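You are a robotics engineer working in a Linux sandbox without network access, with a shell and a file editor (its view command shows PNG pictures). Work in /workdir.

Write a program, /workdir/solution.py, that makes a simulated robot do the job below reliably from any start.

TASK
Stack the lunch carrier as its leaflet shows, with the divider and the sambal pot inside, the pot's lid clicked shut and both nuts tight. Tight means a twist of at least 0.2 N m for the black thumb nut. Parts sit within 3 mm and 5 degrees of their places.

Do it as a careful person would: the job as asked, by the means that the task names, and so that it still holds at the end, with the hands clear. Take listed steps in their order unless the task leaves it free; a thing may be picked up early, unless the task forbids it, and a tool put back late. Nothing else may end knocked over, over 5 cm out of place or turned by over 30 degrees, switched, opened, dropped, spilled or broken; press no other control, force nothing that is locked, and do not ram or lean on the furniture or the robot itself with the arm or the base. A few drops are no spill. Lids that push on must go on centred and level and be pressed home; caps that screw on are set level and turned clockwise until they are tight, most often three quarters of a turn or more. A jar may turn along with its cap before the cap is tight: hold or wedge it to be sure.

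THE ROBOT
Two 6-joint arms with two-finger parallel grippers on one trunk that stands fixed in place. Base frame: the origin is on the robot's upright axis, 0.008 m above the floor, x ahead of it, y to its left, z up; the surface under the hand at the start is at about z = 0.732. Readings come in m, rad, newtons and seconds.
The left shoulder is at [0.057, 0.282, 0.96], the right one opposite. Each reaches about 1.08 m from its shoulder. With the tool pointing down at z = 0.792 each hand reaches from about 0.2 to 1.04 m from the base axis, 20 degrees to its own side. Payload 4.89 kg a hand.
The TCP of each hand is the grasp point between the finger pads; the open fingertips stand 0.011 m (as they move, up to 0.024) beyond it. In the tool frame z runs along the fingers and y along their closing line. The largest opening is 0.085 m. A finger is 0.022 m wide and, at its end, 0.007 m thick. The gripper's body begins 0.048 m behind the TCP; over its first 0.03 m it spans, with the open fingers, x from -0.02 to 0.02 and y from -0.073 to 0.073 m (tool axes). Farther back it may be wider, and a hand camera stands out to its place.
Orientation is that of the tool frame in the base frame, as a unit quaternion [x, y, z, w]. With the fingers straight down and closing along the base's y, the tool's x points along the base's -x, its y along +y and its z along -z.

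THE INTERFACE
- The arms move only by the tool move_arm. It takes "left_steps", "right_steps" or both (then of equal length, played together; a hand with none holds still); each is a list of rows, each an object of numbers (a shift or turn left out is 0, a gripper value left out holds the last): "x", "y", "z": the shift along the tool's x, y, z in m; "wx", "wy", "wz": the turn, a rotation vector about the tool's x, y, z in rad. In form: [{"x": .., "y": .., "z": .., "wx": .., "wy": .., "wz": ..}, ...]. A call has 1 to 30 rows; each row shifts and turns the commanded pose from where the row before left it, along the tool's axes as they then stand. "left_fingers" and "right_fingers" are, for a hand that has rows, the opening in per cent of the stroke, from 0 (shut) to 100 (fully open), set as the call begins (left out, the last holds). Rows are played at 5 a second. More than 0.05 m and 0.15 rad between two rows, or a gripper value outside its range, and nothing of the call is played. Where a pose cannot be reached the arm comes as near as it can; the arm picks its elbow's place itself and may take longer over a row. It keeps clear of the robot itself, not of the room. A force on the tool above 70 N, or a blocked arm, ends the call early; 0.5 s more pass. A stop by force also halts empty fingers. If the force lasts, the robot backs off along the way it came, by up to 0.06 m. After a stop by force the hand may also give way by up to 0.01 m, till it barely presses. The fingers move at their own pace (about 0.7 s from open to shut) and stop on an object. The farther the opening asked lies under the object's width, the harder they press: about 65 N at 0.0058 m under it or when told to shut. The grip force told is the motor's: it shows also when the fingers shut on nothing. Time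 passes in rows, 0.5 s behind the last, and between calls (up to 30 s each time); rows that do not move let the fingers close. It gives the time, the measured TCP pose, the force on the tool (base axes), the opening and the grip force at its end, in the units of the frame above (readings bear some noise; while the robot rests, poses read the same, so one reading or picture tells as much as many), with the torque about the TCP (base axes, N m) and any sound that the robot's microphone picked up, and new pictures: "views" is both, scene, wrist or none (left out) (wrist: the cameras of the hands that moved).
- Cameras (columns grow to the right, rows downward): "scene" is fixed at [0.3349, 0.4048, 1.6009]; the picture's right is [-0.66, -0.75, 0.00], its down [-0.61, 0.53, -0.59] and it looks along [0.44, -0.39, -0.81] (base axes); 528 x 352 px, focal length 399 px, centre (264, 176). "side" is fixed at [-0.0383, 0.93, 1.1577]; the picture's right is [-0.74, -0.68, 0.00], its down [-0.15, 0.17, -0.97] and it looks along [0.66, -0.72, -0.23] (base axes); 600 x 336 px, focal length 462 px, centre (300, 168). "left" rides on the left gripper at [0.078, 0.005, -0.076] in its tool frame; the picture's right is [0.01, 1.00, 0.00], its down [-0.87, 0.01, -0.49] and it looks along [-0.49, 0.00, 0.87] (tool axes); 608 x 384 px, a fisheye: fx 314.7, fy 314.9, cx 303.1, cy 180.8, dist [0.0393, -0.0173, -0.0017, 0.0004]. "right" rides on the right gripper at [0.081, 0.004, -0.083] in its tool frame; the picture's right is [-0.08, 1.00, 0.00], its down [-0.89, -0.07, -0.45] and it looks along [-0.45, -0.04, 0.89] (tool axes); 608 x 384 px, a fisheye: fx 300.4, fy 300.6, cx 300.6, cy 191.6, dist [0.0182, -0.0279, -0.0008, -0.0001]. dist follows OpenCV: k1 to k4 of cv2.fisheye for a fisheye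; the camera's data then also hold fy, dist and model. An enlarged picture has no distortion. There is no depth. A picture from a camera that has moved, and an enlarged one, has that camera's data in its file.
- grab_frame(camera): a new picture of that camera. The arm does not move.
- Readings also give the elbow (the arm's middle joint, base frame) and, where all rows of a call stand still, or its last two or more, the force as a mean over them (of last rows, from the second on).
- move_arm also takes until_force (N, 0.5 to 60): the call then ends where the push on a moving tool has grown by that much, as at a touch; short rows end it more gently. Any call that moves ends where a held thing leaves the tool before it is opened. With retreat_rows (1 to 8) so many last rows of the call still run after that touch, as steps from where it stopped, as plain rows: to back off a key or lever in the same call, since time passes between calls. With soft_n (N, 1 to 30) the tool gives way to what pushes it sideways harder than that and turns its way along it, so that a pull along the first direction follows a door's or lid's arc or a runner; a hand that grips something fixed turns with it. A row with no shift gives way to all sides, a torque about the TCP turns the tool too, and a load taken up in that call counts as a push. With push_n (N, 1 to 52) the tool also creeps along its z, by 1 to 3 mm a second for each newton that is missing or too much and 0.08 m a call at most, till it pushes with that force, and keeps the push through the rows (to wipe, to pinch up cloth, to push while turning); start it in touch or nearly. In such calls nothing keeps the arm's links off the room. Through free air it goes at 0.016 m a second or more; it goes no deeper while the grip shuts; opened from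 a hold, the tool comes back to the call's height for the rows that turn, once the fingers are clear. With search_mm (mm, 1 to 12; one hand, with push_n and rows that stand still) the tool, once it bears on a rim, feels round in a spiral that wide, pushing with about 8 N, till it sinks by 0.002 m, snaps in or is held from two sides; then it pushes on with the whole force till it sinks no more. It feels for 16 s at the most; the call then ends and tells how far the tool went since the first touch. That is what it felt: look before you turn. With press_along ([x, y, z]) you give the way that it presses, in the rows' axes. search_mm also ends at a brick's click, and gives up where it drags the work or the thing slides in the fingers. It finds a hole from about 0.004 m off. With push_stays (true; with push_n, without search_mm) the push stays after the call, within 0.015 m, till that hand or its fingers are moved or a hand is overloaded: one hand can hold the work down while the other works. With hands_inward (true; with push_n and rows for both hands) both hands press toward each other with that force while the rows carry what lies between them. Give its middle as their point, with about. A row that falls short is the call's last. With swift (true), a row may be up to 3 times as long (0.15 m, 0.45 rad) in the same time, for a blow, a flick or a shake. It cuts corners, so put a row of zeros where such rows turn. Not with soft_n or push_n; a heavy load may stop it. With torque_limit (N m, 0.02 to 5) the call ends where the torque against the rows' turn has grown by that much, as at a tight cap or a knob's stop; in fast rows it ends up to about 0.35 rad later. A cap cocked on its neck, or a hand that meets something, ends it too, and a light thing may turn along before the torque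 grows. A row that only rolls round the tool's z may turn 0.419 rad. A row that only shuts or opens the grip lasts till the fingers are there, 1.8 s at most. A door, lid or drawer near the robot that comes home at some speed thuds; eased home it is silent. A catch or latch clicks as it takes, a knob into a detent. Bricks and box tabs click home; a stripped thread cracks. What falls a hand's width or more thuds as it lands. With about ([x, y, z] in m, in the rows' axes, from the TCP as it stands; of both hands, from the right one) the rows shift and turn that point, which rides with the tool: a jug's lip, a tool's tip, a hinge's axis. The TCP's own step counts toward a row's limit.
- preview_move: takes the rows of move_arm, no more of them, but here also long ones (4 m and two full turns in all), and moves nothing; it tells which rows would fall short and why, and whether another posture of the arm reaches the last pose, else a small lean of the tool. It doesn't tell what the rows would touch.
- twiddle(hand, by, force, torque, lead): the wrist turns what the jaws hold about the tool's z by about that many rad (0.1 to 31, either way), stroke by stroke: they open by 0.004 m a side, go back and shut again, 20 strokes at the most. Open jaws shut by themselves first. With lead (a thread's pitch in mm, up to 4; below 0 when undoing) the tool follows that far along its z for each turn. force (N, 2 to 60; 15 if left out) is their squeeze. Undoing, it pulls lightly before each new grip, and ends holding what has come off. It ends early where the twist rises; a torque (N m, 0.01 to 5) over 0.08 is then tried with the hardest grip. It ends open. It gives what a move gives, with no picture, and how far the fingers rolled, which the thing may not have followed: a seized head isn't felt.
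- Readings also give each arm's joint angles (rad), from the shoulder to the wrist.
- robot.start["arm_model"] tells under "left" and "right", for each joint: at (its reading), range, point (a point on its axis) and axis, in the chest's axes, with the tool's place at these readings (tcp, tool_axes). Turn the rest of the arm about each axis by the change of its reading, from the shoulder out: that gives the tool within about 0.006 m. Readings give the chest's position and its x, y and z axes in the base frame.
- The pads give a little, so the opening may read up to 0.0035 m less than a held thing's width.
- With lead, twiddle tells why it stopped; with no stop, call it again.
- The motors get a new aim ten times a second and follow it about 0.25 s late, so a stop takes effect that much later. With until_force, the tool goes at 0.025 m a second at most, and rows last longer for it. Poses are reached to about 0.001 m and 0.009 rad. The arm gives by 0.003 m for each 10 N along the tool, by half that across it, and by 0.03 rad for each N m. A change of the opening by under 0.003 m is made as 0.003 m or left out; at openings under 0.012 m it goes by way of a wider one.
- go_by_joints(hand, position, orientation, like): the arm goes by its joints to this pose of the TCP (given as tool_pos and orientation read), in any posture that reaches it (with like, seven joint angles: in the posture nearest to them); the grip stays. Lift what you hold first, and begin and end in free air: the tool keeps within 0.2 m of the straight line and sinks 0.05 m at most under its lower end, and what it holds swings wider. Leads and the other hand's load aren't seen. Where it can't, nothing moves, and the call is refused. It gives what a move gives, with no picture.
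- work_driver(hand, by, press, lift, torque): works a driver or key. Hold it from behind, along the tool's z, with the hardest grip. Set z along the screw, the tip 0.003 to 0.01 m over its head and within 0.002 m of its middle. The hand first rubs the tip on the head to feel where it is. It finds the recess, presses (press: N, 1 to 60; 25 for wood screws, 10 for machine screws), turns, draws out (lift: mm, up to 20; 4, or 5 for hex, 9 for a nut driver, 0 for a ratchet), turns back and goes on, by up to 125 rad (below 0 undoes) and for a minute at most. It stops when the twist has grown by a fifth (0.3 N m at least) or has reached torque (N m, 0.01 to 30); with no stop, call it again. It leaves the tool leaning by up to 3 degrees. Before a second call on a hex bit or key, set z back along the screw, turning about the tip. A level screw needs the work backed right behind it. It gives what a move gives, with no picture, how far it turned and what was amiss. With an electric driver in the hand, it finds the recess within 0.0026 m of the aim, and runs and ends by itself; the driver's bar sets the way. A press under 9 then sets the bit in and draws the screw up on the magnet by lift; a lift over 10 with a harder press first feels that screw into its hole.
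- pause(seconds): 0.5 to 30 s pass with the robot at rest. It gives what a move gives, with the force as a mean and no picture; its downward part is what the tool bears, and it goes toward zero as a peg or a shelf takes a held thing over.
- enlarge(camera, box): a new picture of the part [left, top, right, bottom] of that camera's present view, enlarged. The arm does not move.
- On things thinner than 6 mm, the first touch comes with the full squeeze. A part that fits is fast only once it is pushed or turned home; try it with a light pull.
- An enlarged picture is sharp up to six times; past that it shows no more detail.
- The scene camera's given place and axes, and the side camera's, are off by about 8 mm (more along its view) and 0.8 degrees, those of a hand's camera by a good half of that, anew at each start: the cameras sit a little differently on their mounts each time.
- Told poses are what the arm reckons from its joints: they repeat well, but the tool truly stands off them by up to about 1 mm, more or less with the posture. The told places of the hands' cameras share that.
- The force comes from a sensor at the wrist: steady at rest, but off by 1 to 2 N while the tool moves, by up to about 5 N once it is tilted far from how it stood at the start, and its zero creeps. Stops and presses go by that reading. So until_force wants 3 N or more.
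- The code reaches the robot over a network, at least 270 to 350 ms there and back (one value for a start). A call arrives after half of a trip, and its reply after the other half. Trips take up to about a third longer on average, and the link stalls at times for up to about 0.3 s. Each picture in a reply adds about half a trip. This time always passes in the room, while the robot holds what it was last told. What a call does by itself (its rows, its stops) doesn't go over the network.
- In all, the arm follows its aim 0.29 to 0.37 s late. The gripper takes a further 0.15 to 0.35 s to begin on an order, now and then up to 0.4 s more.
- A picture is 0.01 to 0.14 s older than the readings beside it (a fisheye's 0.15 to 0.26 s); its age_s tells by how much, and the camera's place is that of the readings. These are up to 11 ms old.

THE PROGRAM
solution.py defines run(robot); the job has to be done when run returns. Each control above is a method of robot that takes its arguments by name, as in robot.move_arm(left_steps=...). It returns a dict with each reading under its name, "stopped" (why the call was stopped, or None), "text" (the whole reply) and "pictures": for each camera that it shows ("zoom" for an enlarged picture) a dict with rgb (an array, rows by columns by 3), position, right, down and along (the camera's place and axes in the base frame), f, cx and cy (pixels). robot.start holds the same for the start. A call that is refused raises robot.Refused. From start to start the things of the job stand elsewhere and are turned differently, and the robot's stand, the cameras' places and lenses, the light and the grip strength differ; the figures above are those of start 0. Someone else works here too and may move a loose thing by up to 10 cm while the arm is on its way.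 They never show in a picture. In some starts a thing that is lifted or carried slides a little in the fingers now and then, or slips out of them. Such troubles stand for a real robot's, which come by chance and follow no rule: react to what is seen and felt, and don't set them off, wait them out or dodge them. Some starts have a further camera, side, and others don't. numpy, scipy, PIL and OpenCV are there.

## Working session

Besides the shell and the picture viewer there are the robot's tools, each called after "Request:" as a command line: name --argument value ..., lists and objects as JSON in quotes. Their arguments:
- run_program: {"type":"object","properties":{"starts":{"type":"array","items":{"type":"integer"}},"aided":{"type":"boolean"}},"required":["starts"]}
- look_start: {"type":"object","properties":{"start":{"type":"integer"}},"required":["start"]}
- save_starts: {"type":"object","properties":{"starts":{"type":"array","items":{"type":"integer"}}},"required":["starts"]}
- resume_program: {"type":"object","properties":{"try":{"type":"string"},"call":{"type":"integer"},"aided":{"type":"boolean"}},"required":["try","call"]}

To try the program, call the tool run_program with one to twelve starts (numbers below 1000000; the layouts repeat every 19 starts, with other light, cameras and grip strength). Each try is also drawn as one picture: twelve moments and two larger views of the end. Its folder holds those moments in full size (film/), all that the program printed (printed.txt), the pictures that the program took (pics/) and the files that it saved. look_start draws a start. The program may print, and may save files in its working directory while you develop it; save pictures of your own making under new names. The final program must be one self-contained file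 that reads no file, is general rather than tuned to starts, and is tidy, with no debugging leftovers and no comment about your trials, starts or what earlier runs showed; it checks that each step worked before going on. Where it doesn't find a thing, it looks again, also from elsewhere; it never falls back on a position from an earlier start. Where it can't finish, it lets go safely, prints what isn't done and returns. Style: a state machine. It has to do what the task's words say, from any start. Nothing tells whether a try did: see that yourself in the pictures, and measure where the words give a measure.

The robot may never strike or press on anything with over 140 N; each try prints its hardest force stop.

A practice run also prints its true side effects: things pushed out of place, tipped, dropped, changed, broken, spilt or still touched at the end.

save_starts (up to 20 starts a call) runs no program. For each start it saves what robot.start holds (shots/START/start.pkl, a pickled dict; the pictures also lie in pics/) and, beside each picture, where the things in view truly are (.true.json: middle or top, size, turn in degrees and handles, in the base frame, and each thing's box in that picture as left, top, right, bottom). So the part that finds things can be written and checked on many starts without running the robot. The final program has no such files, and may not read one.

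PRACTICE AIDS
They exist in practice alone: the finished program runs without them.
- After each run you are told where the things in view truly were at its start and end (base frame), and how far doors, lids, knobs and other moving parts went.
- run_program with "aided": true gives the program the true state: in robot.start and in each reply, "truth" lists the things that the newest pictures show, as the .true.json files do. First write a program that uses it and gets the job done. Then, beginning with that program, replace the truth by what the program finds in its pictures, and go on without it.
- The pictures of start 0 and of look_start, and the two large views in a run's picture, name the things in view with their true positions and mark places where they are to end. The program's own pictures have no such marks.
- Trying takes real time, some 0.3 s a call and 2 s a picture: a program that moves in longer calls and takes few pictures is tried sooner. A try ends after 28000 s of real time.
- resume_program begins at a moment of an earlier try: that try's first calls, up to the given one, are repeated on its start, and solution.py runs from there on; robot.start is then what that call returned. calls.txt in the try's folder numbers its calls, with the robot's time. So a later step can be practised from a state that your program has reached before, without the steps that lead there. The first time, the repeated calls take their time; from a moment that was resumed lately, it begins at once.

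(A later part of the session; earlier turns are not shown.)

```bash
cd /workdir; cat src/45_plan.py src/48_scene.py
```

```text
# ---------------------------------------------------------------- planning ways, views and grips

SLACK = 7.0         # mm by which the fingers open wider than what they let go
APPROACH = 0.045    # the straight last part of the way to a grip


def clearance(blocks, poses, cloud, least=20.0):
    """The least distance (mm, up to `least`) between a cloud of points and the hand's boxes at any of these poses."""
    corners = np.vstack([block.corners() for block in blocks])
    low, high = corners.min(axis=0), corners.max(axis=0)
    for pose in poses:
        local = apply(inverse(pose), cloud) / MM
        local = local[np.all((local > low - least) & (local < high + least), axis=1)]
        least = min(block.distances(local).min(initial=least) for block in blocks)
    return least


def route(hand, goal, cloud):
    """Waypoints to a goal: straight where that is free, else up, across and down."""
    def above(pose, z):
        heights = [height for height in (pose[2, 3] + 0.06, z) if pose[2, 3] < height <= z]
        return [pose] + [hand.drawn_in(at_height(pose, height)) for height in heights]

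    blocks = hand.blocks()
    for z in np.arange(min(hand.pose[2, 3], goal[2, 3], 1.1), 1.12, 0.012):
        up, down = above(hand.pose, z), above(goal, z)
        if clearance(blocks, between(up[-1], down[-1], 0.015), cloud) > 13:
            break
    corners = [side[-1:] * (len(side) > 1) for side in (up, down)]
    return up[1:] + corners[0] + corners[1] + down[::-1]


def viewpoints(hand, marks, facing, cloud, distance):
    """Two poses, turned like `facing` and well apart, from which the camera sees most of the marks."""
    middle, blocks, options = marks.mean(axis=0), hand.blocks(), []
    for ahead in (0.35, 0.2, 0.5, 0.05, 0.65):
        for aside in (-0.28, 0.28, 0, -0.52, 0.52, -0.72, 0.72):
            sight = hand.bracket[:3, 3] + distance * unit([-np.tan(ahead), np.tan(aside), 1])
            pose = hand.kept_in(shifted(facing, middle - apply(facing, sight)), middle - 0.04 * hand.side * Y)
            while clearance(blocks, between(pose, shifted(pose, 0.1 * Z), 0.03), cloud) < 18:
                pose = hand.drawn_in(shifted(pose, 0.01 * Z))
            view = hand.view_from(pose)
            seen = view.shows(view.project(marks), 12)
            if hand.load is not None:
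                seen &= ~hand.load.at(pose @ hand.load.pose).covers(marks, view.eye)
            worth = seen.mean() - 0.1 * abs(ahead - 0.35) - 0.3 * max(abs(aside) - 0.28, 0)
            options.append((worth - 0.5 * np.linalg.norm(view.eye - middle), unit(view.eye - middle), pose))
    pair = max(((a, b) for a in options for b in options),
               key=lambda pair: pair[0][0] + pair[1][0] + 1.5 * min(np.linalg.norm(pair[0][1] - pair[1][1]), 0.45))
    return sorted((option[2] for option in pair), key=lambda pose: gap(pose, hand.pose)[0])


def crowding(room):
    """The cost of working with so many millimetres of room."""
    return np.inf if room < 1 else (max(10 - room, 0) / 6) ** 2


def best_seat(hand, step, carrier, in_hand, cloud):
    """The cost and the yaw of the handiest way to set down a part that lies in the hand like this."""
    blocks = hand.blocks((step.part.width * carrier.scale + SLACK) * MM)
    seat = step.seat + 0.5 * step.proud * Z
    best = np.inf, 0.0
    for yaw in np.radians(np.arange(0, 360, 10 if step.part.is_round else 180)):
        tool = upright(carrier.point(seat), yaw_of(carrier.pose) + yaw) @ inverse(in_hand)
        over = shifted(tool, (ROD_TOP + 10 - seat[2]) * MM * carrier.scale * Z)
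        cost = 0.06 * hand_yaw(tool) ** 2 + (0 if hand.reaches(over) else 1 + 50 * gap(over, hand.drawn_in(over))[0])
        if cost < best[0] and hand.reaches(tool):
            best = min(best, (cost + crowding(clearance(blocks, between(tool, over, 0.02), cloud)), yaw))
    return best


def grip_pose(part, body, middle, yaw, lean):
    """The tool's pose for a grip; with a lean, the lower corners of the pads go no deeper than without."""
    depth = (part.depth * body.scale - 9 * abs(np.sin(lean))) / np.cos(lean) * MM
    beyond = fingertip(part.width * MM * body.scale)
    return body.pose @ hand_pose(np.multiply(middle, MM * body.scale), yaw, lean) @ frame((depth - beyond) * Z)


def grips(part, body):
    """The ways to take a part: a cost, the tool's pose, and a label shared by those that set it down alike."""
    lying = body.at(body.pose @ inverse(part.stance_at(body.scale)))
    for index, (middle, yaw, cost) in enumerate(part.holds):
        for lean in (0, 0.15, 0.3, 0.45, 0.53, 0.6, -0.3):
            tool = grip_pose(part, lying, middle, yaw, lean)
            awkward = 0.8 * abs(lean) + 0.06 * hand_yaw(tool) ** 2 + 3 * tool[2, 1] ** 2
            yield cost + awkward, tool, (0 if part.is_round else index, lean)


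def access_cost(hand, blocks, tool, table, cloud):
    """The cost of bringing the hand's boxes to this pose along the tool's axis, clear of the table and the cloud."""
    before, wrist = tool @ frame(-APPROACH * Z), hand.spine(tool)[-3:]
    corners = np.vstack([block.corners() for block in blocks]) * MM
    if (not all(hand.reaches(pose) for pose in (tool, before, shifted(tool, APPROACH * Z)))
            or np.any(apply(tool, corners)[:, 2] < table + np.clip(-0.45 * corners[:, 2], -9 * MM, 15 * MM))
            or wrist[:, 2].min() < table + 0.08 or np.linalg.norm(cloud[:, None] - wrist, axis=2).min() < 0.06):
        return np.inf
    return 20 * hand.overhang(before, tool[:3, 3]) + crowding(clearance(blocks, between(tool, before, 0.02), cloud))


def best_grip(hand, part, body, table, cloud, seat_cost=lambda in_hand: 0.0):
    """The cost and the tool's pose of the grip that leaves most room, both here and where the part is to go."""
    blocks = hand.blocks((part.width * body.scale + part.gape) * MM)
    best, seat_costs = (np.inf, None), {}
    for cost, tool, label in sorted(grips(part, body), key=lambda grip: grip[0]):
        cost += 20 * hand.overhang(hand_pose(tool[:3, 3]), body.position)
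        if cost < best[0]:
            cost += access_cost(hand, blocks, tool, table, cloud)
        if cost < best[0] and label not in seat_costs:
            seat_costs[label] = seat_cost(inverse(tool) @ body.pose)
        if cost < best[0] and cost + seat_costs[label] < best[0]:
            best = cost + seat_costs[label], tool
    return best


def foot_of(body):
    """The point under a body's middle at the height of its lowest corner."""
    corners = body.corners()
    return np.r_[corners.mean(axis=0)[:2], corners[:, 2].min()]


def best_relay(giver, taker, part, body, places, table, cloud, seat_cost):
    """How one hand sets a part down for the other: the cost, the tool's pose for the grip, and the part's new pose."""
    blocks = giver.blocks((part.width * body.scale + SLACK) * MM)
    cost, grip = best_grip(giver, part, body, table, cloud)
    best = np.inf, None, None
    for way in (place - foot_of(body) for place in places if cost < np.inf):
        rest = shifted(body.pose, way)
        total = (cost + access_cost(giver, blocks, shifted(grip, way), table, cloud)
                 + best_grip(taker, part, body.at(rest), table, cloud, seat_cost)[0])
        if total < best[0]:
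            best = total, grip, rest
    return best


def best_righting(hand, part, body, places, table, cloud):
    """How to turn a fallen part up by a right angle, in that the hand leans from one side over to the other.

    Gives the cost, the tool's pose for the grip, and the part's pose when it is set down at one of the places."""
    blocks = hand.blocks((part.width * body.scale + part.gape) * MM)
    depth = part.depth * body.scale * MM
    upside_down = tilt_of(body.pose) > 2.2
    bearing = np.arctan2(body.pose[1, 2], body.pose[0, 2])
    yaws = bearing + np.arange(0, 6.2, np.pi / 6 if tilt_of(body.pose) > 3 else np.pi)
    best = np.inf, None, None
    for yaw, lean in product(yaws, np.arange(-1.05, 0.71, 0.175)):
        middle = body.point(part.holds[0][0])
        rise = max(foot_of(body)[2] + depth * np.cos(lean) + (9 * abs(np.sin(lean)) + 2) * MM - middle[2], 0)
        tool = hand_pose(middle + rise * Z, yaw, lean) @ frame((depth - fingertip(part.width * body.scale * MM)) * Z)
        tool = shifted(tool, min(rise, 4 * MM) * tool[:3, 2] * [1, 1, 0])   # a low part is held by the pads' corners
        in_hand = inverse(tool) @ body.pose
        needed = np.arctan2(-in_hand[0, 2], -in_hand[2, 2])
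        needed -= upside_down * np.copysign(np.pi / 2, needed)
        last = round(float(np.clip(needed, -1.0, 0.62)), 2)
        cost = 0.06 * hand_yaw(tool) ** 2 + 0.3 * (lean ** 2 + last ** 2) + 15 * (needed - last) ** 2
        if abs(needed - last) > 0.45 or cost >= best[0]:
            continue
        cost += access_cost(hand, blocks, tool, table, cloud)
        for place, turned in product(places, np.arange(-1.8, 1.9, 0.6)):
            if cost + 0.06 * turned ** 2 < best[0]:
                rest = hand_pose((0, 0, 0), turned, last) @ in_hand
                rest = shifted(rest, place - foot_of(body.at(rest)))
                total = cost + 0.06 * turned ** 2 + access_cost(hand, blocks, rest @ inverse(in_hand), table, cloud)
                if total < best[0]:
                    best = total, tool, rest
    return best


def best_drag(hand, body, table, cloud):
    """The tool's pose with shut fingers on top of a body, and the way that leads the body into the open."""
    points, home = body.cloud()[::3], unit([0.52, 0.15 * hand.side, body.position[2]] - body.position)

    def room(way):
        return min(nearness(points + way, cloud), 0.04)

    way = max(circle_of(0, 0.04), key=lambda way: room(way) + room(way / 4) + 0.3 * way @ home)
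    top = np.r_[foot_of(body)[:2], points[:, 2].max()]
    tools = [hand_pose(top, yaw, lean) @ frame((-9 * MM * np.sign(lean), 0, -fingertip(0)))
             for lean in (0, 0.3, 0.6) for yaw in (0, -0.5, 0.5, -1, 1, -1.6, 1.6)]
    costs = [sum(access_cost(hand, hand.blocks(0.1 * MM), shifted(tool, by), table, cloud) for by in (0 * way, way))
             for tool in tools]
    return tools[np.argmin(costs)] if min(costs) < np.inf else None, way


def best_meeting(giver, taker, table, cloud, seat_cost):
    """The poses in which one hand offers the divider, slanting with its top edge up, and the other takes it."""
    roll = turn(-np.copysign(np.pi / 4, giver.load.pose[1, 2]) * X)
    best = np.inf, None, None
    for yaw in np.arange(-2.2, 2.21, 0.275):
        offer = hand_pose((0.56, 0, 1.02), yaw) @ roll
        aside = giver.side * wrist_of(offer)[1]
        if aside > 0.06 and giver.reaches(offer):
            near = np.vstack([cloud, Body(giver.blocks(giver.opening + SLACK * MM), offer).cloud()])
            cost, grip = best_grip(taker, DIVIDER, giver.load.at(offer @ giver.load.pose), table, near, seat_cost)
            if cost - 5 * aside < best[0]:
                best = cost - 5 * aside, offer, grip
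    return best[1:]


@dataclass
class Stroke:
    """A clockwise turn of the tool, from a pose, round the upright through a point."""
    start: np.ndarray
    axis: np.ndarray
    angle: float
    lean: float

    def at(self, angle):
        return frame(self.axis) @ turn(-angle * Z) @ frame(-self.axis) @ self.start

    def angle_of(self, pose):
        return wrap(hand_yaw(self.start) - hand_yaw(pose))

    def moved(self, by):
        return replace(self, start=shifted(self.start, by), axis=self.axis + by)


def best_stroke(hand, nut, cloud):
    """The cost and the course of the longest, most upright stroke round a nut on its seat."""
    blocks = hand.blocks((NUT.width * nut.scale + SLACK) * MM)
    best = np.inf, None
    for lean in (0, 0.1, 0.2, 0.35, 0.5):
        poses = []
        for yaw in np.arange(2.2, -2.2, -0.075):
            pose = grip_pose(NUT, nut, 12 * Z, yaw, lean)
            free = hand.reaches(shifted(pose, 0.025 * Z)) and clearance(blocks, [pose], cloud) > 4
            poses = poses + [pose] if free else []
            if len(poses) > 6 and 2 * lean + 10 / len(poses) < best[0]:
                best = 2 * lean + 10 / len(poses), Stroke(poses[0], nut.position, 0.075 * (len(poses) - 1), lean)
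    return best


def best_hold(hand, carrier, cloud, turner, stroke):
    """The cost and the tool's pose with which shut fingers bear on the green lid, well clear of the turning hand."""
    blocks, options = hand.blocks(0.1 * MM), []
    local = carrier.local(cloud)
    cloud = cloud[(local[:, 2] > LID_TOP + 2) | (np.linalg.norm(local[:, :2], axis=1) > 66)]
    turning = [stroke.at(angle) for angle in np.linspace(0, stroke.angle, 5)]
    swept = np.vstack([Body(turner.blocks(0.035), pose).cloud()[::3] for pose in turning])
    spine = np.vstack([turner.spine(pose) for pose in turning])
    places = carrier.point(circle_of(LID_TOP * Z, 48, 18))
    for place, yaw, lean in product(places, np.arange(0.3, 1.9, 0.3), np.arange(0.35, 1.15, 0.15)):
        pose = hand_pose(place, -hand.side * yaw, lean) @ frame((-9 * MM, 0, -fingertip(0)))
        apart = nearness(hand.spine(pose), spine)
        if apart > 0.15 and hand.reaches(shifted(pose, 0.03 * Z)):
            options.append((lean + (max(0.2 - apart, 0) / 0.05) ** 2 + 20 * hand.overhang(pose), pose))
    best = np.inf, None
    for cost, pose in sorted(options, key=lambda option: option[0]):
        if cost < best[0]:
            way = [pose, shifted(pose, 0.015 * Z), shifted(pose, 0.015 * Z) @ frame(-0.04 * Z)]
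            cost += crowding(clearance(blocks, way, cloud)) + crowding(clearance(blocks, way, swept, 40) / 2 - 10)
        if cost < best[0]:
            best = cost, pose
    return best


def best_turning(hands, stack, seat):
    """How the nut on this seat is turned: the cost, the turning hand's name, its stroke, and the other's hold."""
    nut, cloud = Body(NUT.solids, frame(stack.point(seat)), stack.scale), stack.cloud()
    best = np.inf, None, None, None
    for turner, holder in permutations(hands):
        cost, stroke = best_stroke(turner, nut, cloud)
        if cost < best[0]:
            more, hold = best_hold(holder, stack, cloud, turner, stroke)
            if cost + more < best[0]:
                best = cost + more, turner.name, stroke, hold
    return best


# ---------------------------------------------------------------- what is known of the table

class Scene:
    """The carrier with what is stacked on it, and the likeliest places of the parts that are still loose."""

    def __init__(self):
        self.carrier = self.leaflet = None
        self.done, self.to_do = [], steps_for([YELLOW_TIN, RED_TIN])
        self.guesses = {}
        self.misses = defaultdict(list)     # places at which each part has been looked for in vain
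        self.bumps = []                     # points at which a finger has met something unforeseen

    @property
    def table(self):
        return self.carrier.position[2]

    def on_carrier(self, solids):
        return Body(solids, self.carrier.pose, self.carrier.scale)

    def stack(self, added=(), but=None):
        """The carrier with what is on it, with some more solids, or without the part of one step."""
        latest = {step.place: step for step in self.done if but is None or step.place != but.place}
        solids = [solid.moved(step.raised * Z) if step.raised else solid
                  for step in latest.values() for solid in step.solids]
        return self.on_carrier(GREEN_TIN.solids + solids + list(added))

    def top_storey(self):
        """The topmost tin or lid, and the height (mm) from which its cues count."""
        storeys = [(step.part, step.seat[2]) for step in self.done if step.part.ears]
        return storeys[-1] if storeys else (GREEN_TIN, BASE_HEIGHT - TIN_HEIGHT)

    def stack_marks(self):
        """Points that a view of the carrier should take in."""
        part, base = self.top_storey()
        tips = [circle_of((side * ROD_X, 0, ROD_TOP), 9, 6) for side in (-1, 1)]
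        return self.carrier.point(np.vstack(tips + [circle_of((base + part.height) * Z, 72)]))

    def loose(self):
        wanted = Counter(step.part for step in self.to_do if step.action == "fit")
        return [body for part, bodies in self.guesses.items() for body in bodies[:wanted[part]]]

    def cloud(self, but=None):
        """Points on everything that the hands have to keep clear of."""
        bodies = [] if self.carrier is None else [self.stack(), self.leaflet] + self.loose()
        return np.vstack([np.zeros((0, 3))] + self.bumps + [body.cloud() for body in bodies if body not in (None, but)])

    def free_places(self, body):
        """Places where there is room to set this body down: in front of the carrier, or where it lies."""
        places = [np.array([0.5, self.carrier.position[1] + aside, self.table]) for aside in (0, -0.1, 0.1, -0.2)]
        room = np.linalg.norm(body.corners() - foot_of(body), axis=1).max() + 0.01
        cloud = self.cloud(but=body)
        return [place for place in places + [foot_of(body)] if nearness(place, cloud) > room]

    def is_taken(self, part, body):
        """Whether a body that looks like this part is one that an earlier step has put in its place."""
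        middles = [step.seat + step.part.middle + step.raised * Z
                   for step in self.done if bool(step.part.ears) == bool(part.ears)]
        point = body.point(part.middle)
        return any(np.linalg.norm(self.carrier.local(point) - middle) < 11 for middle in middles)

    def on_top(self, part, views):
        """Where these views of the carrier show the part lying in its topmost tin or on its lid."""
        top, base = self.top_storey()
        middle = self.carrier.point((PLATE if top is GREEN_TIN else base + FLOOR) * Z)
        low, high = middle[:2] - 0.06, middle[:2] + 0.06
        return [body for look in part.looks if not part.ears
                for body in spot(look, views, low, high, [middle[2]], [self.carrier.scale], 2)]

    def strayed(self, part, hand, views):
        """Where these views of the table show the part fallen over, or lying on other things."""
        bases = self.table + np.array([0, 0.012, 0.03, 0.05] if part.fallen else [0.025, 0.04, 0.055])
        return spot(part.looks[-1], views, *hand.field(self.carrier), bases, [self.carrier.scale], 3)

    def add_guesses(self, part, bodies, views=(), leniency=0.0):
        """Adds places at which the part may be; those on other things, and those tried before, count for less."""
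        others = [body for body in [self.carrier] + self.loose() if body not in self.guesses[part]]
        others = np.vstack([body.cloud()[:, :2] for body in others])
        for body in bodies:
            body.match *= colour_fit(part, body, views)
        likely = [body for body in bodies if body.match > part.faintest - leniency]
        for body in likely:
            body.match *= 0.75 ** sum(gap(body.pose, miss)[0] < 0.02 for miss in self.misses[part])
            if nearness(body.point(part.middle)[:2], others) < 10 * MM:
                body.match *= 0.62
        self.guesses[part] = sorted(self.guesses[part] + likely, key=lambda body: -body.match)

    def take_stock(self, hand, views, leniency=0.0):
        """Notes where the views show this hand's parts; large parts go first, since they hide look-alikes."""
        for view in views:
            view.hide(self.leaflet.cloud())
        parts = {step.part for step in self.to_do if step.hand == hand.name and step.action == "fit"}
        self.guesses.update({part: [] for part in parts})
        bases = [self.table, self.table + 0.01]
        for part in sorted(parts, key=LARGE_FIRST.index):
            bodies = spot(part, views, *hand.field(self.carrier), bases, [self.carrier.scale], 12)
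            self.add_guesses(part, bodies, views, leniency)
            log("stock", part.name, [(b.position.round(3).tolist(), round(float(b.match), 2)) for b in self.guesses[part]])  #DEV
```

View /workdir/runs/027_start152/film.png

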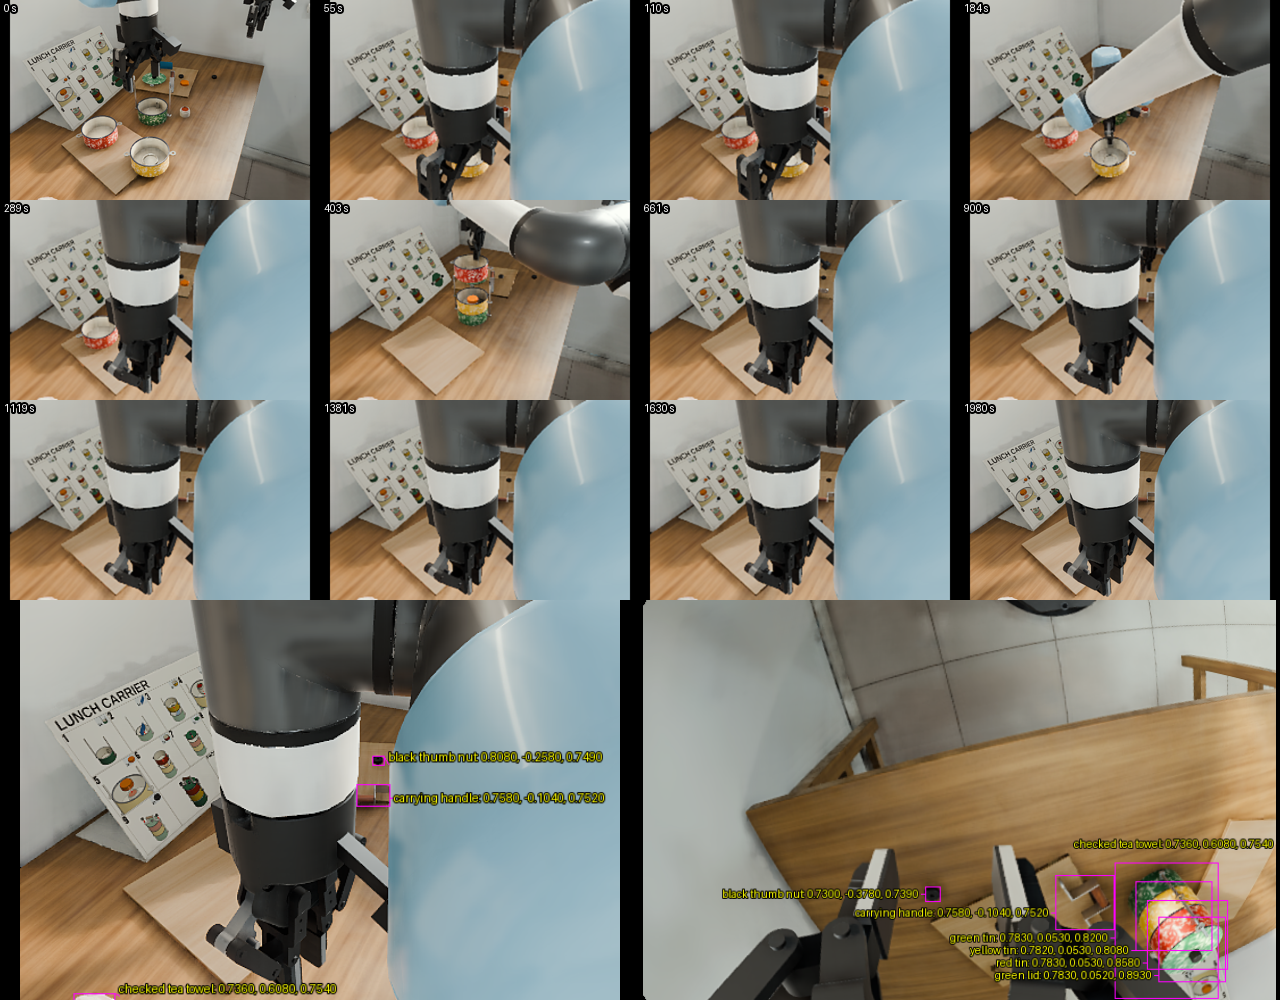

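```bash
cd /workdir; sed -n 325,436p src/50_job.py; cat src/35_find.py
```

```text
        views = sum(self.sweeps.values(), []) if first and not self.setbacks else self.sweep(hand)
        tables, scales = (TABLE_HEIGHTS, SCALES) if first else ([scene.table], [scene.carrier.scale])
        lift = base * MM * np.mean(scales)
        last = scene.carrier
        for guess in spot(top, views, (0.45, -0.25), (0.98, 0.28), np.add(tables, lift), scales, 4):
            if top is GREEN_TIN and colour_fit(top, guess, views) < 0.5:
                continue
            scene.carrier = Body(GREEN_TIN.solids, shifted(guess.pose, -lift * Z), guess.scale)
            marks = scene.carrier.point(np.vstack([circle_of(z * Z, 80) for z in (BASE_HEIGHT, ROD_TOP)]))
            close = []
            for aside in np.linspace(-0.075, 0.075, 4):
                hand.move(hand.drawn_in(hand_pose(scene.carrier.position + (-0.03, aside, 0.25 if first else 0.3))))
                close.append(hand.zoom(marks))
            body = locate(whole, [scene.carrier], close, 0.03 if first else 0.0)
            note("carrier", body, close)  #DEV
            if body.match > (STILL_THERE if storeys else FOUND) and tilt_of(body.pose) < 0.03:
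                scene.carrier = Body(GREEN_TIN.solids, body.pose, body.scale)
                break
        else:
            scene.carrier = last
            raise Setback("the carrier wasn't found")
        return self.interrupted

    def read_leaflet(self):
        """Finds the leaflet behind the carrier and takes the steps from it; then notes where the parts lie."""
        scene, (x, y, table) = self.scene, self.scene.carrier.position
        if self.tries:
            self.sweeps = {hand.name: self.sweep(hand) for hand in self.hands.values()}
        views = sum(self.sweeps.values(), [])
        guesses = spot(LEAFLET, views, (x + 0.05, y - 0.18), (x + 0.34, y + 0.18), [table], [1.0], 4)
        leaflet = best_of(fit(guess, views, leeway(6, 1, 0, 0.05), 12 * MM) for guess in guesses)
        tins = pictured_tins(leaflet, views)
        note("leaflet", leaflet, views)  #DEV
        if leaflet.match < STILL_THERE or tins is None:
            raise Setback("the leaflet couldn't be read")
        scene.leaflet, scene.to_do = leaflet, steps_for(tins)
        for name, sweep in self.sweeps.items():
            scene.take_stock(self.hands[name], sweep)
        return State.DRAW_NEAR

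    def draw_near(self):
        """Slides the green tin a little toward the robot if the nut on its far rod would be hard to turn."""
        hand, scene, tin = self.hand, self.scene, self.scene.carrier
        stack = scene.stack(solid for step in scene.to_do if step.part is not NUT for solid in step.solids)
        far = max((step.seat for step in scene.to_do if step.part is NUT), key=lambda seat: tin.point(seat)[0])
        cloud = np.vstack([body.cloud() for body in [scene.leaflet] + scene.loose()])
        ways = [-by * X for by in (0.03, 0.02) if nearness(tin.cloud() - by * X, cloud) > 0.02]
        log("turning", best_turning(self.hands.values(), stack, far)[:2], ways[:1])  #DEV
        if not ways or best_turning(self.hands.values(), stack, far)[0] < STRAINED:
            return State.FIND_PART
        rods_and_slots = scene.on_carrier(RODS + DIVIDER.solids).cloud()
        _, grip = best_grip(hand, GREEN_TIN, tin, scene.table, np.vstack([cloud, rods_and_slots]))
        log("tin grip", _, None if grip is None else (tin.local(grip[:3, 3]), hand_yaw(grip), np.pi - tilt_of(grip)))  #DEV
        if grip is None:
            raise Setback("there is no room to take the green tin", State.FIND_PART)
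        self.make_room(hand)
        self.travel(hand, grip @ frame(-APPROACH * Z), width=self.size(GREEN_TIN.width) + GREEN_TIN.gape * MM)
        if hand.feel((grip, 5 * MM)) or not hand.grip(self.size(GREEN_TIN.width), GREEN_TIN.squeezes):
            self.let_go()
            raise Setback("the fingers missed the green tin", State.FIND_CARRIER)
        hand.feel((shifted(hand.pose, ways[0]), 3 * MM), force=10.0)
        scene.carrier = tin.at(shifted(tin.pose, (hand.pose - grip)[:3, 3] * [1, 1, 0]))
        self.let_go()
        return State.FIND_PART

    def search(self):
        """Looks for the part on the table, and on the carrier, where it may have been left or fallen."""
        hand, step, scene = self.hand, self.step, self.scene
        hand.set_fingers(FULL_OPENING)
        body = self.look_at_seat(step.proud + 1)
        if self.sits(body, step.proud) and body.match > FOUND - self.leniency and self.target is not None:
            return State.PRESS if step.part is ORANGE_LID else State.CHECK
        views = self.sweep(hand)
        scene.take_stock(hand, views, self.leniency)
        if self.target is not None or self.tries > 1:
            askew = [body] if body.match > FOUND else []
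            scene.add_guesses(step.part, askew + scene.on_top(step.part, self.carrier_views))
            scene.add_guesses(step.part, scene.strayed(step.part, hand, views), views)
        return State.FIND_PART

    def find_part(self):
        hand, part = self.hand, self.step.part
        self.make_room(hand)
        hand.set_fingers(self.size(part.width) + part.gape * MM)
        guesses = self.scene.guesses[part]
        for guess in [guess for guess in guesses[:6] if guess.match > (0.5 if self.tries else 0.8) * guesses[0].match]:
            body = self.examine(guess)
            if body:
                guesses[0] = self.target = body
                return State.PICK
            self.scene.misses[part].append(guesses.pop(0).pose)
        raise Setback(f"the {part.name} isn't where it was seen", State.SEARCH)

    def pick(self):
        hand, part, body = self.hand, self.part, self.target
        grip, fallen = self.choose_grip(), part is not self.step.part
        self.travel(hand, grip @ frame(-APPROACH * Z), width=self.size(part.width) + part.gape * MM if fallen else None)
        view, up = hand.zoom(widened(body.corners(), 8 * MM)), np.abs(body.pose[2, :3])
        near = fit(body, [view], np.r_[(2 - 1.7 * up) * MM, 0.02 * up, 0], 2.5 * MM)
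        note("near", near, [view], moved=(near.position - body.position) / MM)  #DEV
        if near.match < CONFIRMED - self.leniency or gap(near.pose, body.pose)[0] > 3 * MM:
            raise Setback(f"the {part.name} has been moved", State.SEARCH)
        before, grip = hand.pose, near.pose @ inverse(body.pose) @ grip
        if hand.feel((grip, (3 if fallen else 5) * MM)) and gap(hand.pose, grip)[0] > 6 * MM * fallen:
            self.scene.bumps.append(hand.touch_points())
            hand.move(before)
            raise Setback(f"the fingers met something on the way to the {part.name}", State.FIND_PART)
        if not hand.grip(self.size(part.width), part.squeezes, 3.0 if self.tries else 2.2):
            self.let_go()
            raise Setback(f"the fingers missed the {part.name}", State.FIND_PART)
        in_hand = inverse(hand.pose) @ near.pose
        hand.load, hand.heard = near.at(flat_in_pads(in_hand) if part is DIVIDER else in_hand), ""

# ---------------------------------------------------------------- finding parts

FALLEN = 0.9    # rad: the tilt past which a part has to be righted before it can be used


def cue_scores(cues, views, low, high, base, scale, yaws, step=2 * MM):
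    """How well the cues fit for a part that stands at height `base`, over a grid of places and for each yaw."""
    rim = 2 + int(max(np.linalg.norm(pairs, axis=-1).max() for _, _, pairs in cues) * MM * scale / step)
    shape = np.ceil((np.asarray(high) - low)[1::-1] / step).astype(int)
    levels = {}
    for z in {point[2] for _, _, pairs in cues for pair in pairs for point in pair}:
        level = Level(np.asarray(low) - rim * step, np.asarray(high) + (rim + 1) * step, base + z * MM * scale, step)
        levels[z] = [level.picture(view, np.log(cv2.GaussianBlur(view.rgb.astype(np.float32), (0, 0), 0.6) + 12))
                     for view in views]
    scores = np.zeros((len(cues), len(yaws), *shape), np.float32)
    for score, (colour, clear, pairs) in zip(scores, cues):
        layers = {z: np.array([np.where(valid, logs @ np.float32(colour) / clear, np.nan) for logs, valid in levels[z]])
                  for z in {point[2] for pair in pairs for point in pair}}
        for index, yaw in enumerate(yaws):
            total, count = np.zeros((2, *shape), np.float32)
            for pair in pairs:
                cells = rim + np.rint(apply(turn(yaw * Z), pair) * MM * scale / step).astype(int)
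                more, less = (layers[point[2]][:, j:j + shape[0], i:i + shape[1]]
                              for point, (i, j, _) in zip(pair, cells))
                difference = more - less
                count += np.sum(difference == difference, axis=0, dtype=np.float32)
                total += np.minimum(np.fmax(difference + 0.5, 0), 1.5).sum(axis=0)
            wanted = np.maximum(count, 0.8 * len(pairs)) + 0.05 * len(pairs) * len(views)
            score[index] = (total - 0.5 * count) / wanted
    return (scores.mean(axis=0) + scores.min(axis=0)) / 2


def spot(part, views, low, high, bases, scales, count):
    """The likeliest places of a part within a rectangle, best first; `match` is how well its cues fit there."""
    yaws = np.radians(np.arange(0, 180, 5)) * (2 if tilt_of(part.stance) else 1) if part.oblong else [0.0]
    variants = [(base, scale) for base in bases for scale in scales]
    maps, turns = [], []
    for base, scale in variants:
        scores = cue_scores(part.cues, views, low, high, base, scale, yaws)
        scores = np.array([cv2.GaussianBlur(score, (0, 0), 0.7) for score in scores])
        maps.append(scores.max(axis=0))
        turns.append(scores.argmax(axis=0))
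    maps, found = np.array(maps), []
    apart = 10 if part is NUT else 20
    for _ in range(count):
        variant, j, i = np.unravel_index(np.argmax(maps), maps.shape)
        base, scale = variants[variant]
        place = (low[0] + 2 * MM * i, low[1] + 2 * MM * j, base)
        found.append(Body(part.solids, upright(place, yaws[turns[variant][j, i]]) @ part.stance_at(scale), scale))
        found[-1].match = float(maps[variant, j, i])
        maps[:, max(0, j - apart):j + apart, max(0, i - apart):i + apart] = -1
    return found


def respot(part, body, views, reach=8 * MM, rises=(0,)):
    """Where, close to a body, the colour cues fit best: those of the standing part, and those of the fallen one."""
    middle = body.point(part.middle)
    bases = [middle[2] - apply(look.stance, part.middle)[2] * MM * body.scale for look in part.looks]
    return [spot(look, views, middle[:2] - reach, middle[:2] + reach + MM, np.add(base, rises), [body.scale], 1)[0]
            for look, base in zip(part.looks, bases)]


def colour_fit(part, tin, views):
    """How well, from 0 to 1, the enamel on a tin's wall suits that part; its white inside tells the colour cast."""
    if part.redness is None or not views:
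        return 1.0
    wall = tin.point(np.vstack([circle_of(z * Z, 62.3, 120) for z in range(14, 48, 3)]))
    mouth = tin.point(np.vstack([circle_of(part.height * Z, radius, 24) for radius in (30, 40, 50)]))
    outward = unit((wall - tin.position) * [1, 1, 0])
    total = weight = 1e-9
    for view in views:
        pixels, inside = view.project(wall), view.project(mouth)
        if view.shows(inside).sum() > 10:
            white = np.median(view.sample(inside[view.shows(inside)], view.rgb), axis=0)
            tints = np.log((view.sample(pixels, view.rgb) + 12.0) / (white + 12)) @ REDDISH
            facing = np.maximum(np.sum(outward * unit(view.eye - wall), axis=1) - 0.1, 0)
            weights = view.shows(pixels) * (facing * tints) ** 2
            total, weight = total + weights @ tints, weight + weights.sum()
    return max(1 - abs(total / weight - np.clip(total / weight, *part.redness)) / 0.2, 0.0)


def is_right_tin(part, tin, views):
    """Whether a loose tin has the pot's seat if that part has it, and a colour that may be its; true of other parts."""
    if part.redness is None:
        return True
    seat = fit(Body([POT_SEAT], tin.pose, tin.scale), views, leeway(0.5, 0.5, 0, 0), 1.5 * MM)
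    return (seat.match > 0.18) == (POT_SEAT in part.core) and colour_fit(part, tin, views) > 0


def pictured_tins(leaflet, views):
    """The loose tins in the order, from below, in which the leaflet shows them; None if the views don't tell."""
    redder = []
    for view in views:
        pixels = view.project(leaflet.point(PICTURED_TINS))
        lower, upper = np.log(view.sample(pixels, view.rgb) + 12.0) @ REDDISH
        redder += list((upper - lower)[view.shows(pixels).all(axis=0)])
    log("pictured", len(redder), np.median(redder) if redder else 0)  #DEV
    if len(redder) < 5 or abs(np.median(redder)) < 0.1:
        return None
    return [YELLOW_TIN, RED_TIN] if np.median(redder) > 0 else [RED_TIN, YELLOW_TIN]


def find_yaw(body, ears, views):
    """The turns about its own axis at which a round part's eyelets or rods show best."""
    yaws, scores = np.radians(np.arange(0, 180, 1.5)), []
    for yaw in yaws:
        equations = edge_equations(Body(ears, body.pose @ turn(yaw * Z), body.scale), views, 1.3 * MM)
        if equations is None:
            scores.append(0.0)
            continue
        _, _, strengths, weights, _ = equations
        scores.append(np.sum(strengths.max(axis=1) * weights) / (np.sum(weights) + 30))
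    scores = np.array(scores)
    peaks = np.flatnonzero((scores >= np.roll(scores, 1)) & (scores >= np.roll(scores, -1)))
    return yaws[peaks[np.argsort(-scores[peaks])[:6]]]


def tumbles(part, guess):
    """The poses, round the middle of the guess, in which a part may have come to lie."""
    if part.oblong:
        long = unit(rotvec_of(part.fallen.stance))
        turns = [turn(pitch * np.cross(long, Z)) @ turn(roll * long)
                 for pitch in (0, -0.25, 0.25, -0.5, 0.5) for roll in np.radians(np.arange(-108, 109, 18))]
        ahead = guess.pose[:3, :3] @ long
        yaw = np.arctan2(np.cross(long, ahead)[2], long @ ahead)
    else:
        tilts = (0.22, 0.45) if part.ears else (0.55, 1.05, 1.57, 2.2, 3.0)
        turns, yaw = [turn(tilt * axis) for tilt in tilts for axis in circle_of(0, 1)], 0.0
    return [upright(guess.point(part.middle), yaw) @ way @ frame(-part.middle * MM * guess.scale) for way in turns]


def right_way_round(divider, views):
    """A lying divider, turned so that its cut-off corners are the lower ones."""
    ends = [(np.sign(divider.pose[2, 0]) * 1.5, side, end) for end in (-1, 1) for side in (-1, 1)]
    corners, within = (divider.point(DIVIDER.middle + np.multiply(ends, out)) for out in ((1, 57.2, 20.4), (1, 53, 16)))
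    cut = sum(np.linalg.norm(view.sample(view.project(corners)) - view.sample(view.project(within)), axis=1)
              * view.shows(view.project(corners)) for view in views)
    if cut[2:].sum() > cut[:2].sum():
        divider.pose = divider.pose @ frame(DIVIDER_HEIGHT * MM * divider.scale * Z) @ turn(np.pi * X)
    return divider


def rough_fit(part, guess, views, growth):
    """The part's core, fitted from several poses round the guess."""
    pose, top = guess.pose, frame(part.height * MM * guess.scale * Z)
    spread = leeway(6, 8, 0.25 if part is POT else 0.08, 0.08, growth)
    sight = unit(np.mean([view.eye for view in views], axis=0) - guess.position)
    starts = [shifted(pose, by * MM * sight) for by in (0, -8, 8)]
    starts += [pose @ top @ turn(0.9 * spread[3] * axis) @ inverse(top) for axis in (X, -X, Y, -Y)]
    return best_of(fit(Body(part.core, start, guess.scale), views, spread, 7 * MM, 0.3 * MM) for start in starts)


def levelled(part, body, views, growth):
    """The body fitted anew, as if it lay squarely on level ground."""
    up = body.pose[2, :3]
    axis = np.sign(up) * (np.abs(up) == np.abs(up).max())
    slant = np.arccos(min(axis @ up, 1))
    pivot = frame(part.middle * (2 if axis[2] > 0 else 1) * MM * body.scale)
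    level = body.at(body.pose @ pivot @ turn(slant * unit(np.cross(axis, up))) @ inverse(pivot))
    level = polish(level, views, np.r_[np.full(3, 2 * MM), 0.03 * np.abs(axis), growth])
    return level if slant < 0.03 or level.match > body.match - 0.04 else body


def locate(part, guesses, views, growth=0.0):
    """Measures a part that stands or lies within a centimetre or two of the guesses."""
    body = best_of(rough_fit(part, guess, views, growth) for guess in guesses)
    for rise, enough in ((0, 0.85), (-15, 0.6), (15, 0.6)):
        if part in LARGE_FIRST and body.match < enough:
            starts = [body.at(shifted(start, rise * MM * Z)) for start in tumbles(part, best_of(guesses))]
            tumbled = best_of(fit(start, views, leeway(6, 6, 0.2, 0.2), 8 * MM, 0.3 * MM) for start in starts)
            tumbled = rough_fit(part, tumbled, views, growth)
            log("tumbled", body.match, tumbled.match, np.degrees(tilt_of(tumbled.pose)), tumbled.evidence / (body.evidence + 1))  #DEV
            if tumbled.match > body.match + 0.06 and tumbled.evidence > body.evidence:
                body = tumbled
    if part.ears:
        behind = screened(views, [body])
        ears = best_of(fit(Body(part.ears, body.pose @ turn(yaw * Z), body.scale), behind,
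                           leeway(0.4, 0.4, 0.004, 0.03), 2 * MM) for yaw in find_yaw(body, part.ears, behind))
        body = Body(part.solids, body.pose @ turn(yaw_of(inverse(body.pose) @ ears.pose) * Z), body.scale)
    body = levelled(part, polish(body, views, leeway(2, 2, 0.05, 0.03, growth)), views, growth)
    return right_way_round(body, views) if part is DIVIDER and tilt_of(body.pose) > FALLEN else body


def in_fingers(part, before, tool, opening, views):
    """Measures a held part, which may have slid, swung or turned between the pads since it lay like `before`."""
    if part is DIVIDER:
        return fit(before, views, np.array([0.4 * MM, 0, 0, 0, 0, 0, 0]), 1.2 * MM)
    pads = tool @ frame((fingertip(opening) - part.depth * MM * before.scale) * Z)
    slides = [frame(np.array([x, 0, z]) * MM) for x in (-6, 0, 6) for z in (-5, 0, 5, 10)]
    slides += [turn(by * axis) for by in (-0.24, -0.12, 0.12, 0.24) for axis in (X, Y)]
    slid, spread = before, leeway(3, 3, 0.06, 0.04)
    for _ in range(2):
        slid = best_of(fit(slid.at(pads @ slide @ inverse(pads) @ slid.pose), views, spread) for slide in slides)
        if part.ears:
            slid = best_of(fit(slid.at(slid.pose @ turn(by * Z)), views, spread) for by in np.linspace(-0.3, 0.3, 13))
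    slid = polish(slid, views, leeway(1.5, 1.5, 0.03, 0.02))
    steady = fit(before, views, leeway(0.5, 0.3, 0.008, 0.005), 1.5 * MM)
    return slid if slid.match > steady.match + 0.04 and slid.evidence > steady.evidence else steady


def flat_in_pads(pose):
    """The pose (tool axes) that the divider takes as the pads close on its faces."""
    face = np.sign(pose[1, 0]) * Y
    up = unit(pose[:3, 2] * [1, 0, 1])
    return frame(pose[:3, 3] * [1, 0, 1], np.column_stack([face, np.cross(up, face), up]))
```

```bash
cd /workdir; ls runs/027_start152/pics | grep png | tr '\n' ' '; echo; cat /tmp/t111.py; grep -n "def piclist" -A45 dev/lib.py; grep -n "HANDLE" src/30_parts.py
```

```text
000_left.png 000_right.png 000_scene.png 000_side.png 003_left.png 006_left.png 008_left.png 011_left.png 012_zoom.png 014_zoom.png 017_zoom.png 020_zoom.png 022_zoom.png 026_right.png 028_right.png 031_right.png 034_right.png 035_zoom.png 037_zoom.png 040_zoom.png 043_zoom.png 045_zoom.png 048_zoom.png 050_zoom.png 052_zoom.png 055_zoom.png 059_zoom.png 062_zoom.png 064_zoom.png 069_zoom.png 073_zoom.png 076_zoom.png 078_zoom.png 081_zoom.png 082_zoom.png 085_zoom.png 093_zoom.png 096_zoom.png 101_zoom.png 103_zoom.png 105_zoom.png 110_zoom.png 112_zoom.png 115_zoom.png 116_zoom.png 120_zoom.png 127_zoom.png 129_zoom.png 134_zoom.png 136_zoom.png 139_zoom.png 144_zoom.png 147_zoom.png 149_zoom.png 150_zoom.png 153_zoom.png 160_zoom.png 162_zoom.png 166_zoom.png 168_zoom.png 170_zoom.png 176_zoom.png 178_zoom.png 180_zoom.png 181_zoom.png 185_zoom.png 191_zoom.png 193_zoom.png 206_zoom.png 208_zoom.png 212_zoom.png 214_zoom.png 217_zoom.png 221_zoom.png 223_zoom.png 225_zoom.png 226_zoom.png 230_zoom.png 236_zoom.png 238_zoom.png 243_zoom.png 245_zoom.png 247_zoom.png 251_zoom.png 254_zoom.png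 256_zoom.png 257_zoom.png 260_zoom.png 261_zoom.png 264_zoom.png 271_zoom.png 273_zoom.png 276_zoom.png 278_zoom.png 281_zoom.png 285_zoom.png 287_zoom.png 291_zoom.png 293_zoom.png 296_right.png 298_right.png 300_right.png 302_right.png 305_zoom.png 307_zoom.png 310_zoom.png 312_zoom.png 321_zoom.png 323_zoom.png 325_zoom.png 327_zoom.png 336_zoom.png 338_zoom.png 340_zoom.png 342_zoom.png 352_zoom.png 354_zoom.png 356_zoom.png 359_zoom.png 361_zoom.png 363_zoom.png 365_zoom.png 367_zoom.png 370_zoom.png 372_zoom.png 375_zoom.png 377_zoom.png 379_right.png 381_right.png 383_right.png 385_right.png 389_zoom.png 391_zoom.png 393_zoom.png 395_zoom.png 397_zoom.png 399_zoom.png 402_zoom.png 404_zoom.png 406_zoom.png 408_zoom.png 410_zoom.png 412_zoom.png 416_zoom.png 418_zoom.png 420_right.png 422_right.png 424_right.png 426_right.png 429_zoom.png 431_zoom.png 434_zoom.png 436_zoom.png 438_zoom.png 440_zoom.png 442_zoom.png 444_zoom.png 446_zoom.png 449_zoom.png 451_zoom.png 453_zoom.png 456_zoom.png 458_zoom.png 460_right.png 462_right.png 464_right.png 466_right.png 470_zoom.png 472_zoom.png 474_zoom.png 476_zoom.png 478_zoom.png 480_zoom.png 483_zoom.png 485_zoom.png 487_zoom.png 489_zoom.png 491_zoom.png 493_zoom.png 496_zoom.png 498_zoom.png 501_right.png 503_right.png 505_right.png 507_right.png 510_zoom.png 512_zoom.png 514_zoom.png 516_zoom.png 518_zoom.png 521_zoom.png 523_zoom.png 525_zoom.png 527_zoom.png 529_zoom.png 531_zoom.png 533_zoom.png 537_zoom.png 539_zoom.png 541_right.png 543_right.png 545_right.png 547_right.png 550_zoom.png 552_zoom.png 554_zoom.png 556_zoom.png 558_zoom.png 560_zoom.png 563_zoom.png 565_zoom.png 567_zoom.png 569_zoom.png 571_zoom.png 573_zoom.png 576_zoom.png 578_zoom.png 580_right.png 582_right.png 584_right.png 587_right.png 590_zoom.png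 592_zoom.png 594_zoom.png 596_zoom.png 598_zoom.png 600_zoom.png 602_zoom.png 604_zoom.png 607_zoom.png 609_zoom.png 611_zoom.png 613_zoom.png 616_zoom.png 618_zoom.png 620_right.png 622_right.png 624_right.png 626_right.png 629_zoom.png 631_zoom.png 634_zoom.png 636_zoom.png 638_zoom.png 640_zoom.png 642_zoom.png 644_zoom.png 646_zoom.png 648_zoom.png 650_zoom.png 652_zoom.png 656_zoom.png 658_zoom.png 660_right.png 662_right.png 664_right.png 666_right.png 669_zoom.png 671_zoom.png 673_zoom.png 675_zoom.png 677_zoom.png 679_zoom.png 682_zoom.png 684_zoom.png 686_zoom.png 688_zoom.png 690_zoom.png 692_zoom.png 
from lib import *
np.set_printoptions(precision=2,suppress=True,linewidth=150)
run='runs/025_start111'
T=json.load(open('dev/truth.json'))['16'];s=T['green tin']['size'][2]/.184;print(s,T['nut1'],T['nut0'])
ims=[]
for nums,p in (([350,352],T['nut1']['centre'][:2]),([374,376],(.771,-.32)),([374,376,378,380],(.771,-.32)),([383,385,387,389],(.771,-.32)),([414,416,418,421],(.771,-.32))):
    V=finalviews(run,'right',nums,.042)
    g=Body(NUT.solids,upright((*p,.756)),s)
    G=respot(NUT,g,V,.02,np.arange(-3,4)*8*MM)
    b=locate(NUT,G,V);like=best_of(respot(NUT,b,V)).match
    print(nums,'match %.2f like %.2f'%(b.match,like),b.point(NUT.middle)/MM,np.degrees(tilt_of(b.pose)))
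    mid=b.point(NUT.middle)
    for t in (0,np.pi):
        c=polish(rough_fit(NUT,b.at(frame(mid)@turn(t*X)@frame(-NUT.middle*MM*s)),V,0),V,leeway(2,2,.05,.03));print('   ',t,'%.2f %.0f'%(c.match,c.evidence),c.point(NUT.middle)/MM,np.degrees(tilt_of(c.pose)))
    if len(nums)==4 and len(ims)<8: ims+=[draw(v,[c],size=400,gamma=.45) for v in V]
cv2.imwrite('/tmp/v/a.png',np.vstack([np.hstack(ims[:4]),np.hstack(ims[4:8])]))
74:def piclist(run): return sorted((int(os.path.basename(f).split('_')[0]),os.path.basename(f).split('_')[1][:-4]) for f in glob.glob(run+'/pics/*.png') if '/000_' not in f)
75-def final_calib(run):
76-    """brackets and mounts of a run made with the final build"""
77-    f=f'/tmp/cal_{os.path.basename(run)}.pkl'
78-    if os.path.exists(f): return pickle.load(open(f,'rb'))
79-    L=piclist(run);out={}
80-    for h,P in (('left',L[:9]),('right',L[9:18])):
81-        side=1 if h=='left' else -1;V=[View(rawpic(run,*p)) for p in P]
82-        tools=[hand_pose((.68,.04*side,1.01),y) for y in (-.55,-1.6,1.6,.55)]
83-        B=[inverse(t)@v.told for t,v in zip(tools,V[5:])]
84-        br=frame(np.mean([b[:3,3] for b in B],0),Rotation.from_matrix([b[:3,:3] for b in B]).mean().as_matrix())
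85-        for i,v in enumerate(V):
86-            if i!=4: hide_gripper(v,v.told@inverse(br),.0855)
87-        st=np.array([.68,.04*side,1.01])
88-        out[h]=(br,calibrate(V[5:]+V[:4],Level(st-.3,st+.3,.75,.7*MM),V[4],V[4].told@inverse(br)))
89-    pickle.dump(out,open(f,'wb'));return out
90-def finalviews(run,h,nums,opening,kind='zoom'):
91-    br,M=final_calib(run)[h];V=[View(rawpic(run,n,kind),M) for n in nums]
92-    for v in V: v.tool=v.told@inverse(br);hide_gripper(v,v.tool,opening)
93-    return V
145:HANDLE = Part(
161:LARGE_FIRST = [YELLOW_TIN, RED_TIN, GREEN_LID, DIVIDER, HANDLE, POT, ORANGE_LID, NUT]
168:HANDLE.may_fall(
224:            Step(HANDLE, "right", LID_TOP * Z, ROD_TOP - LID_TOP, RODS, 2),
```

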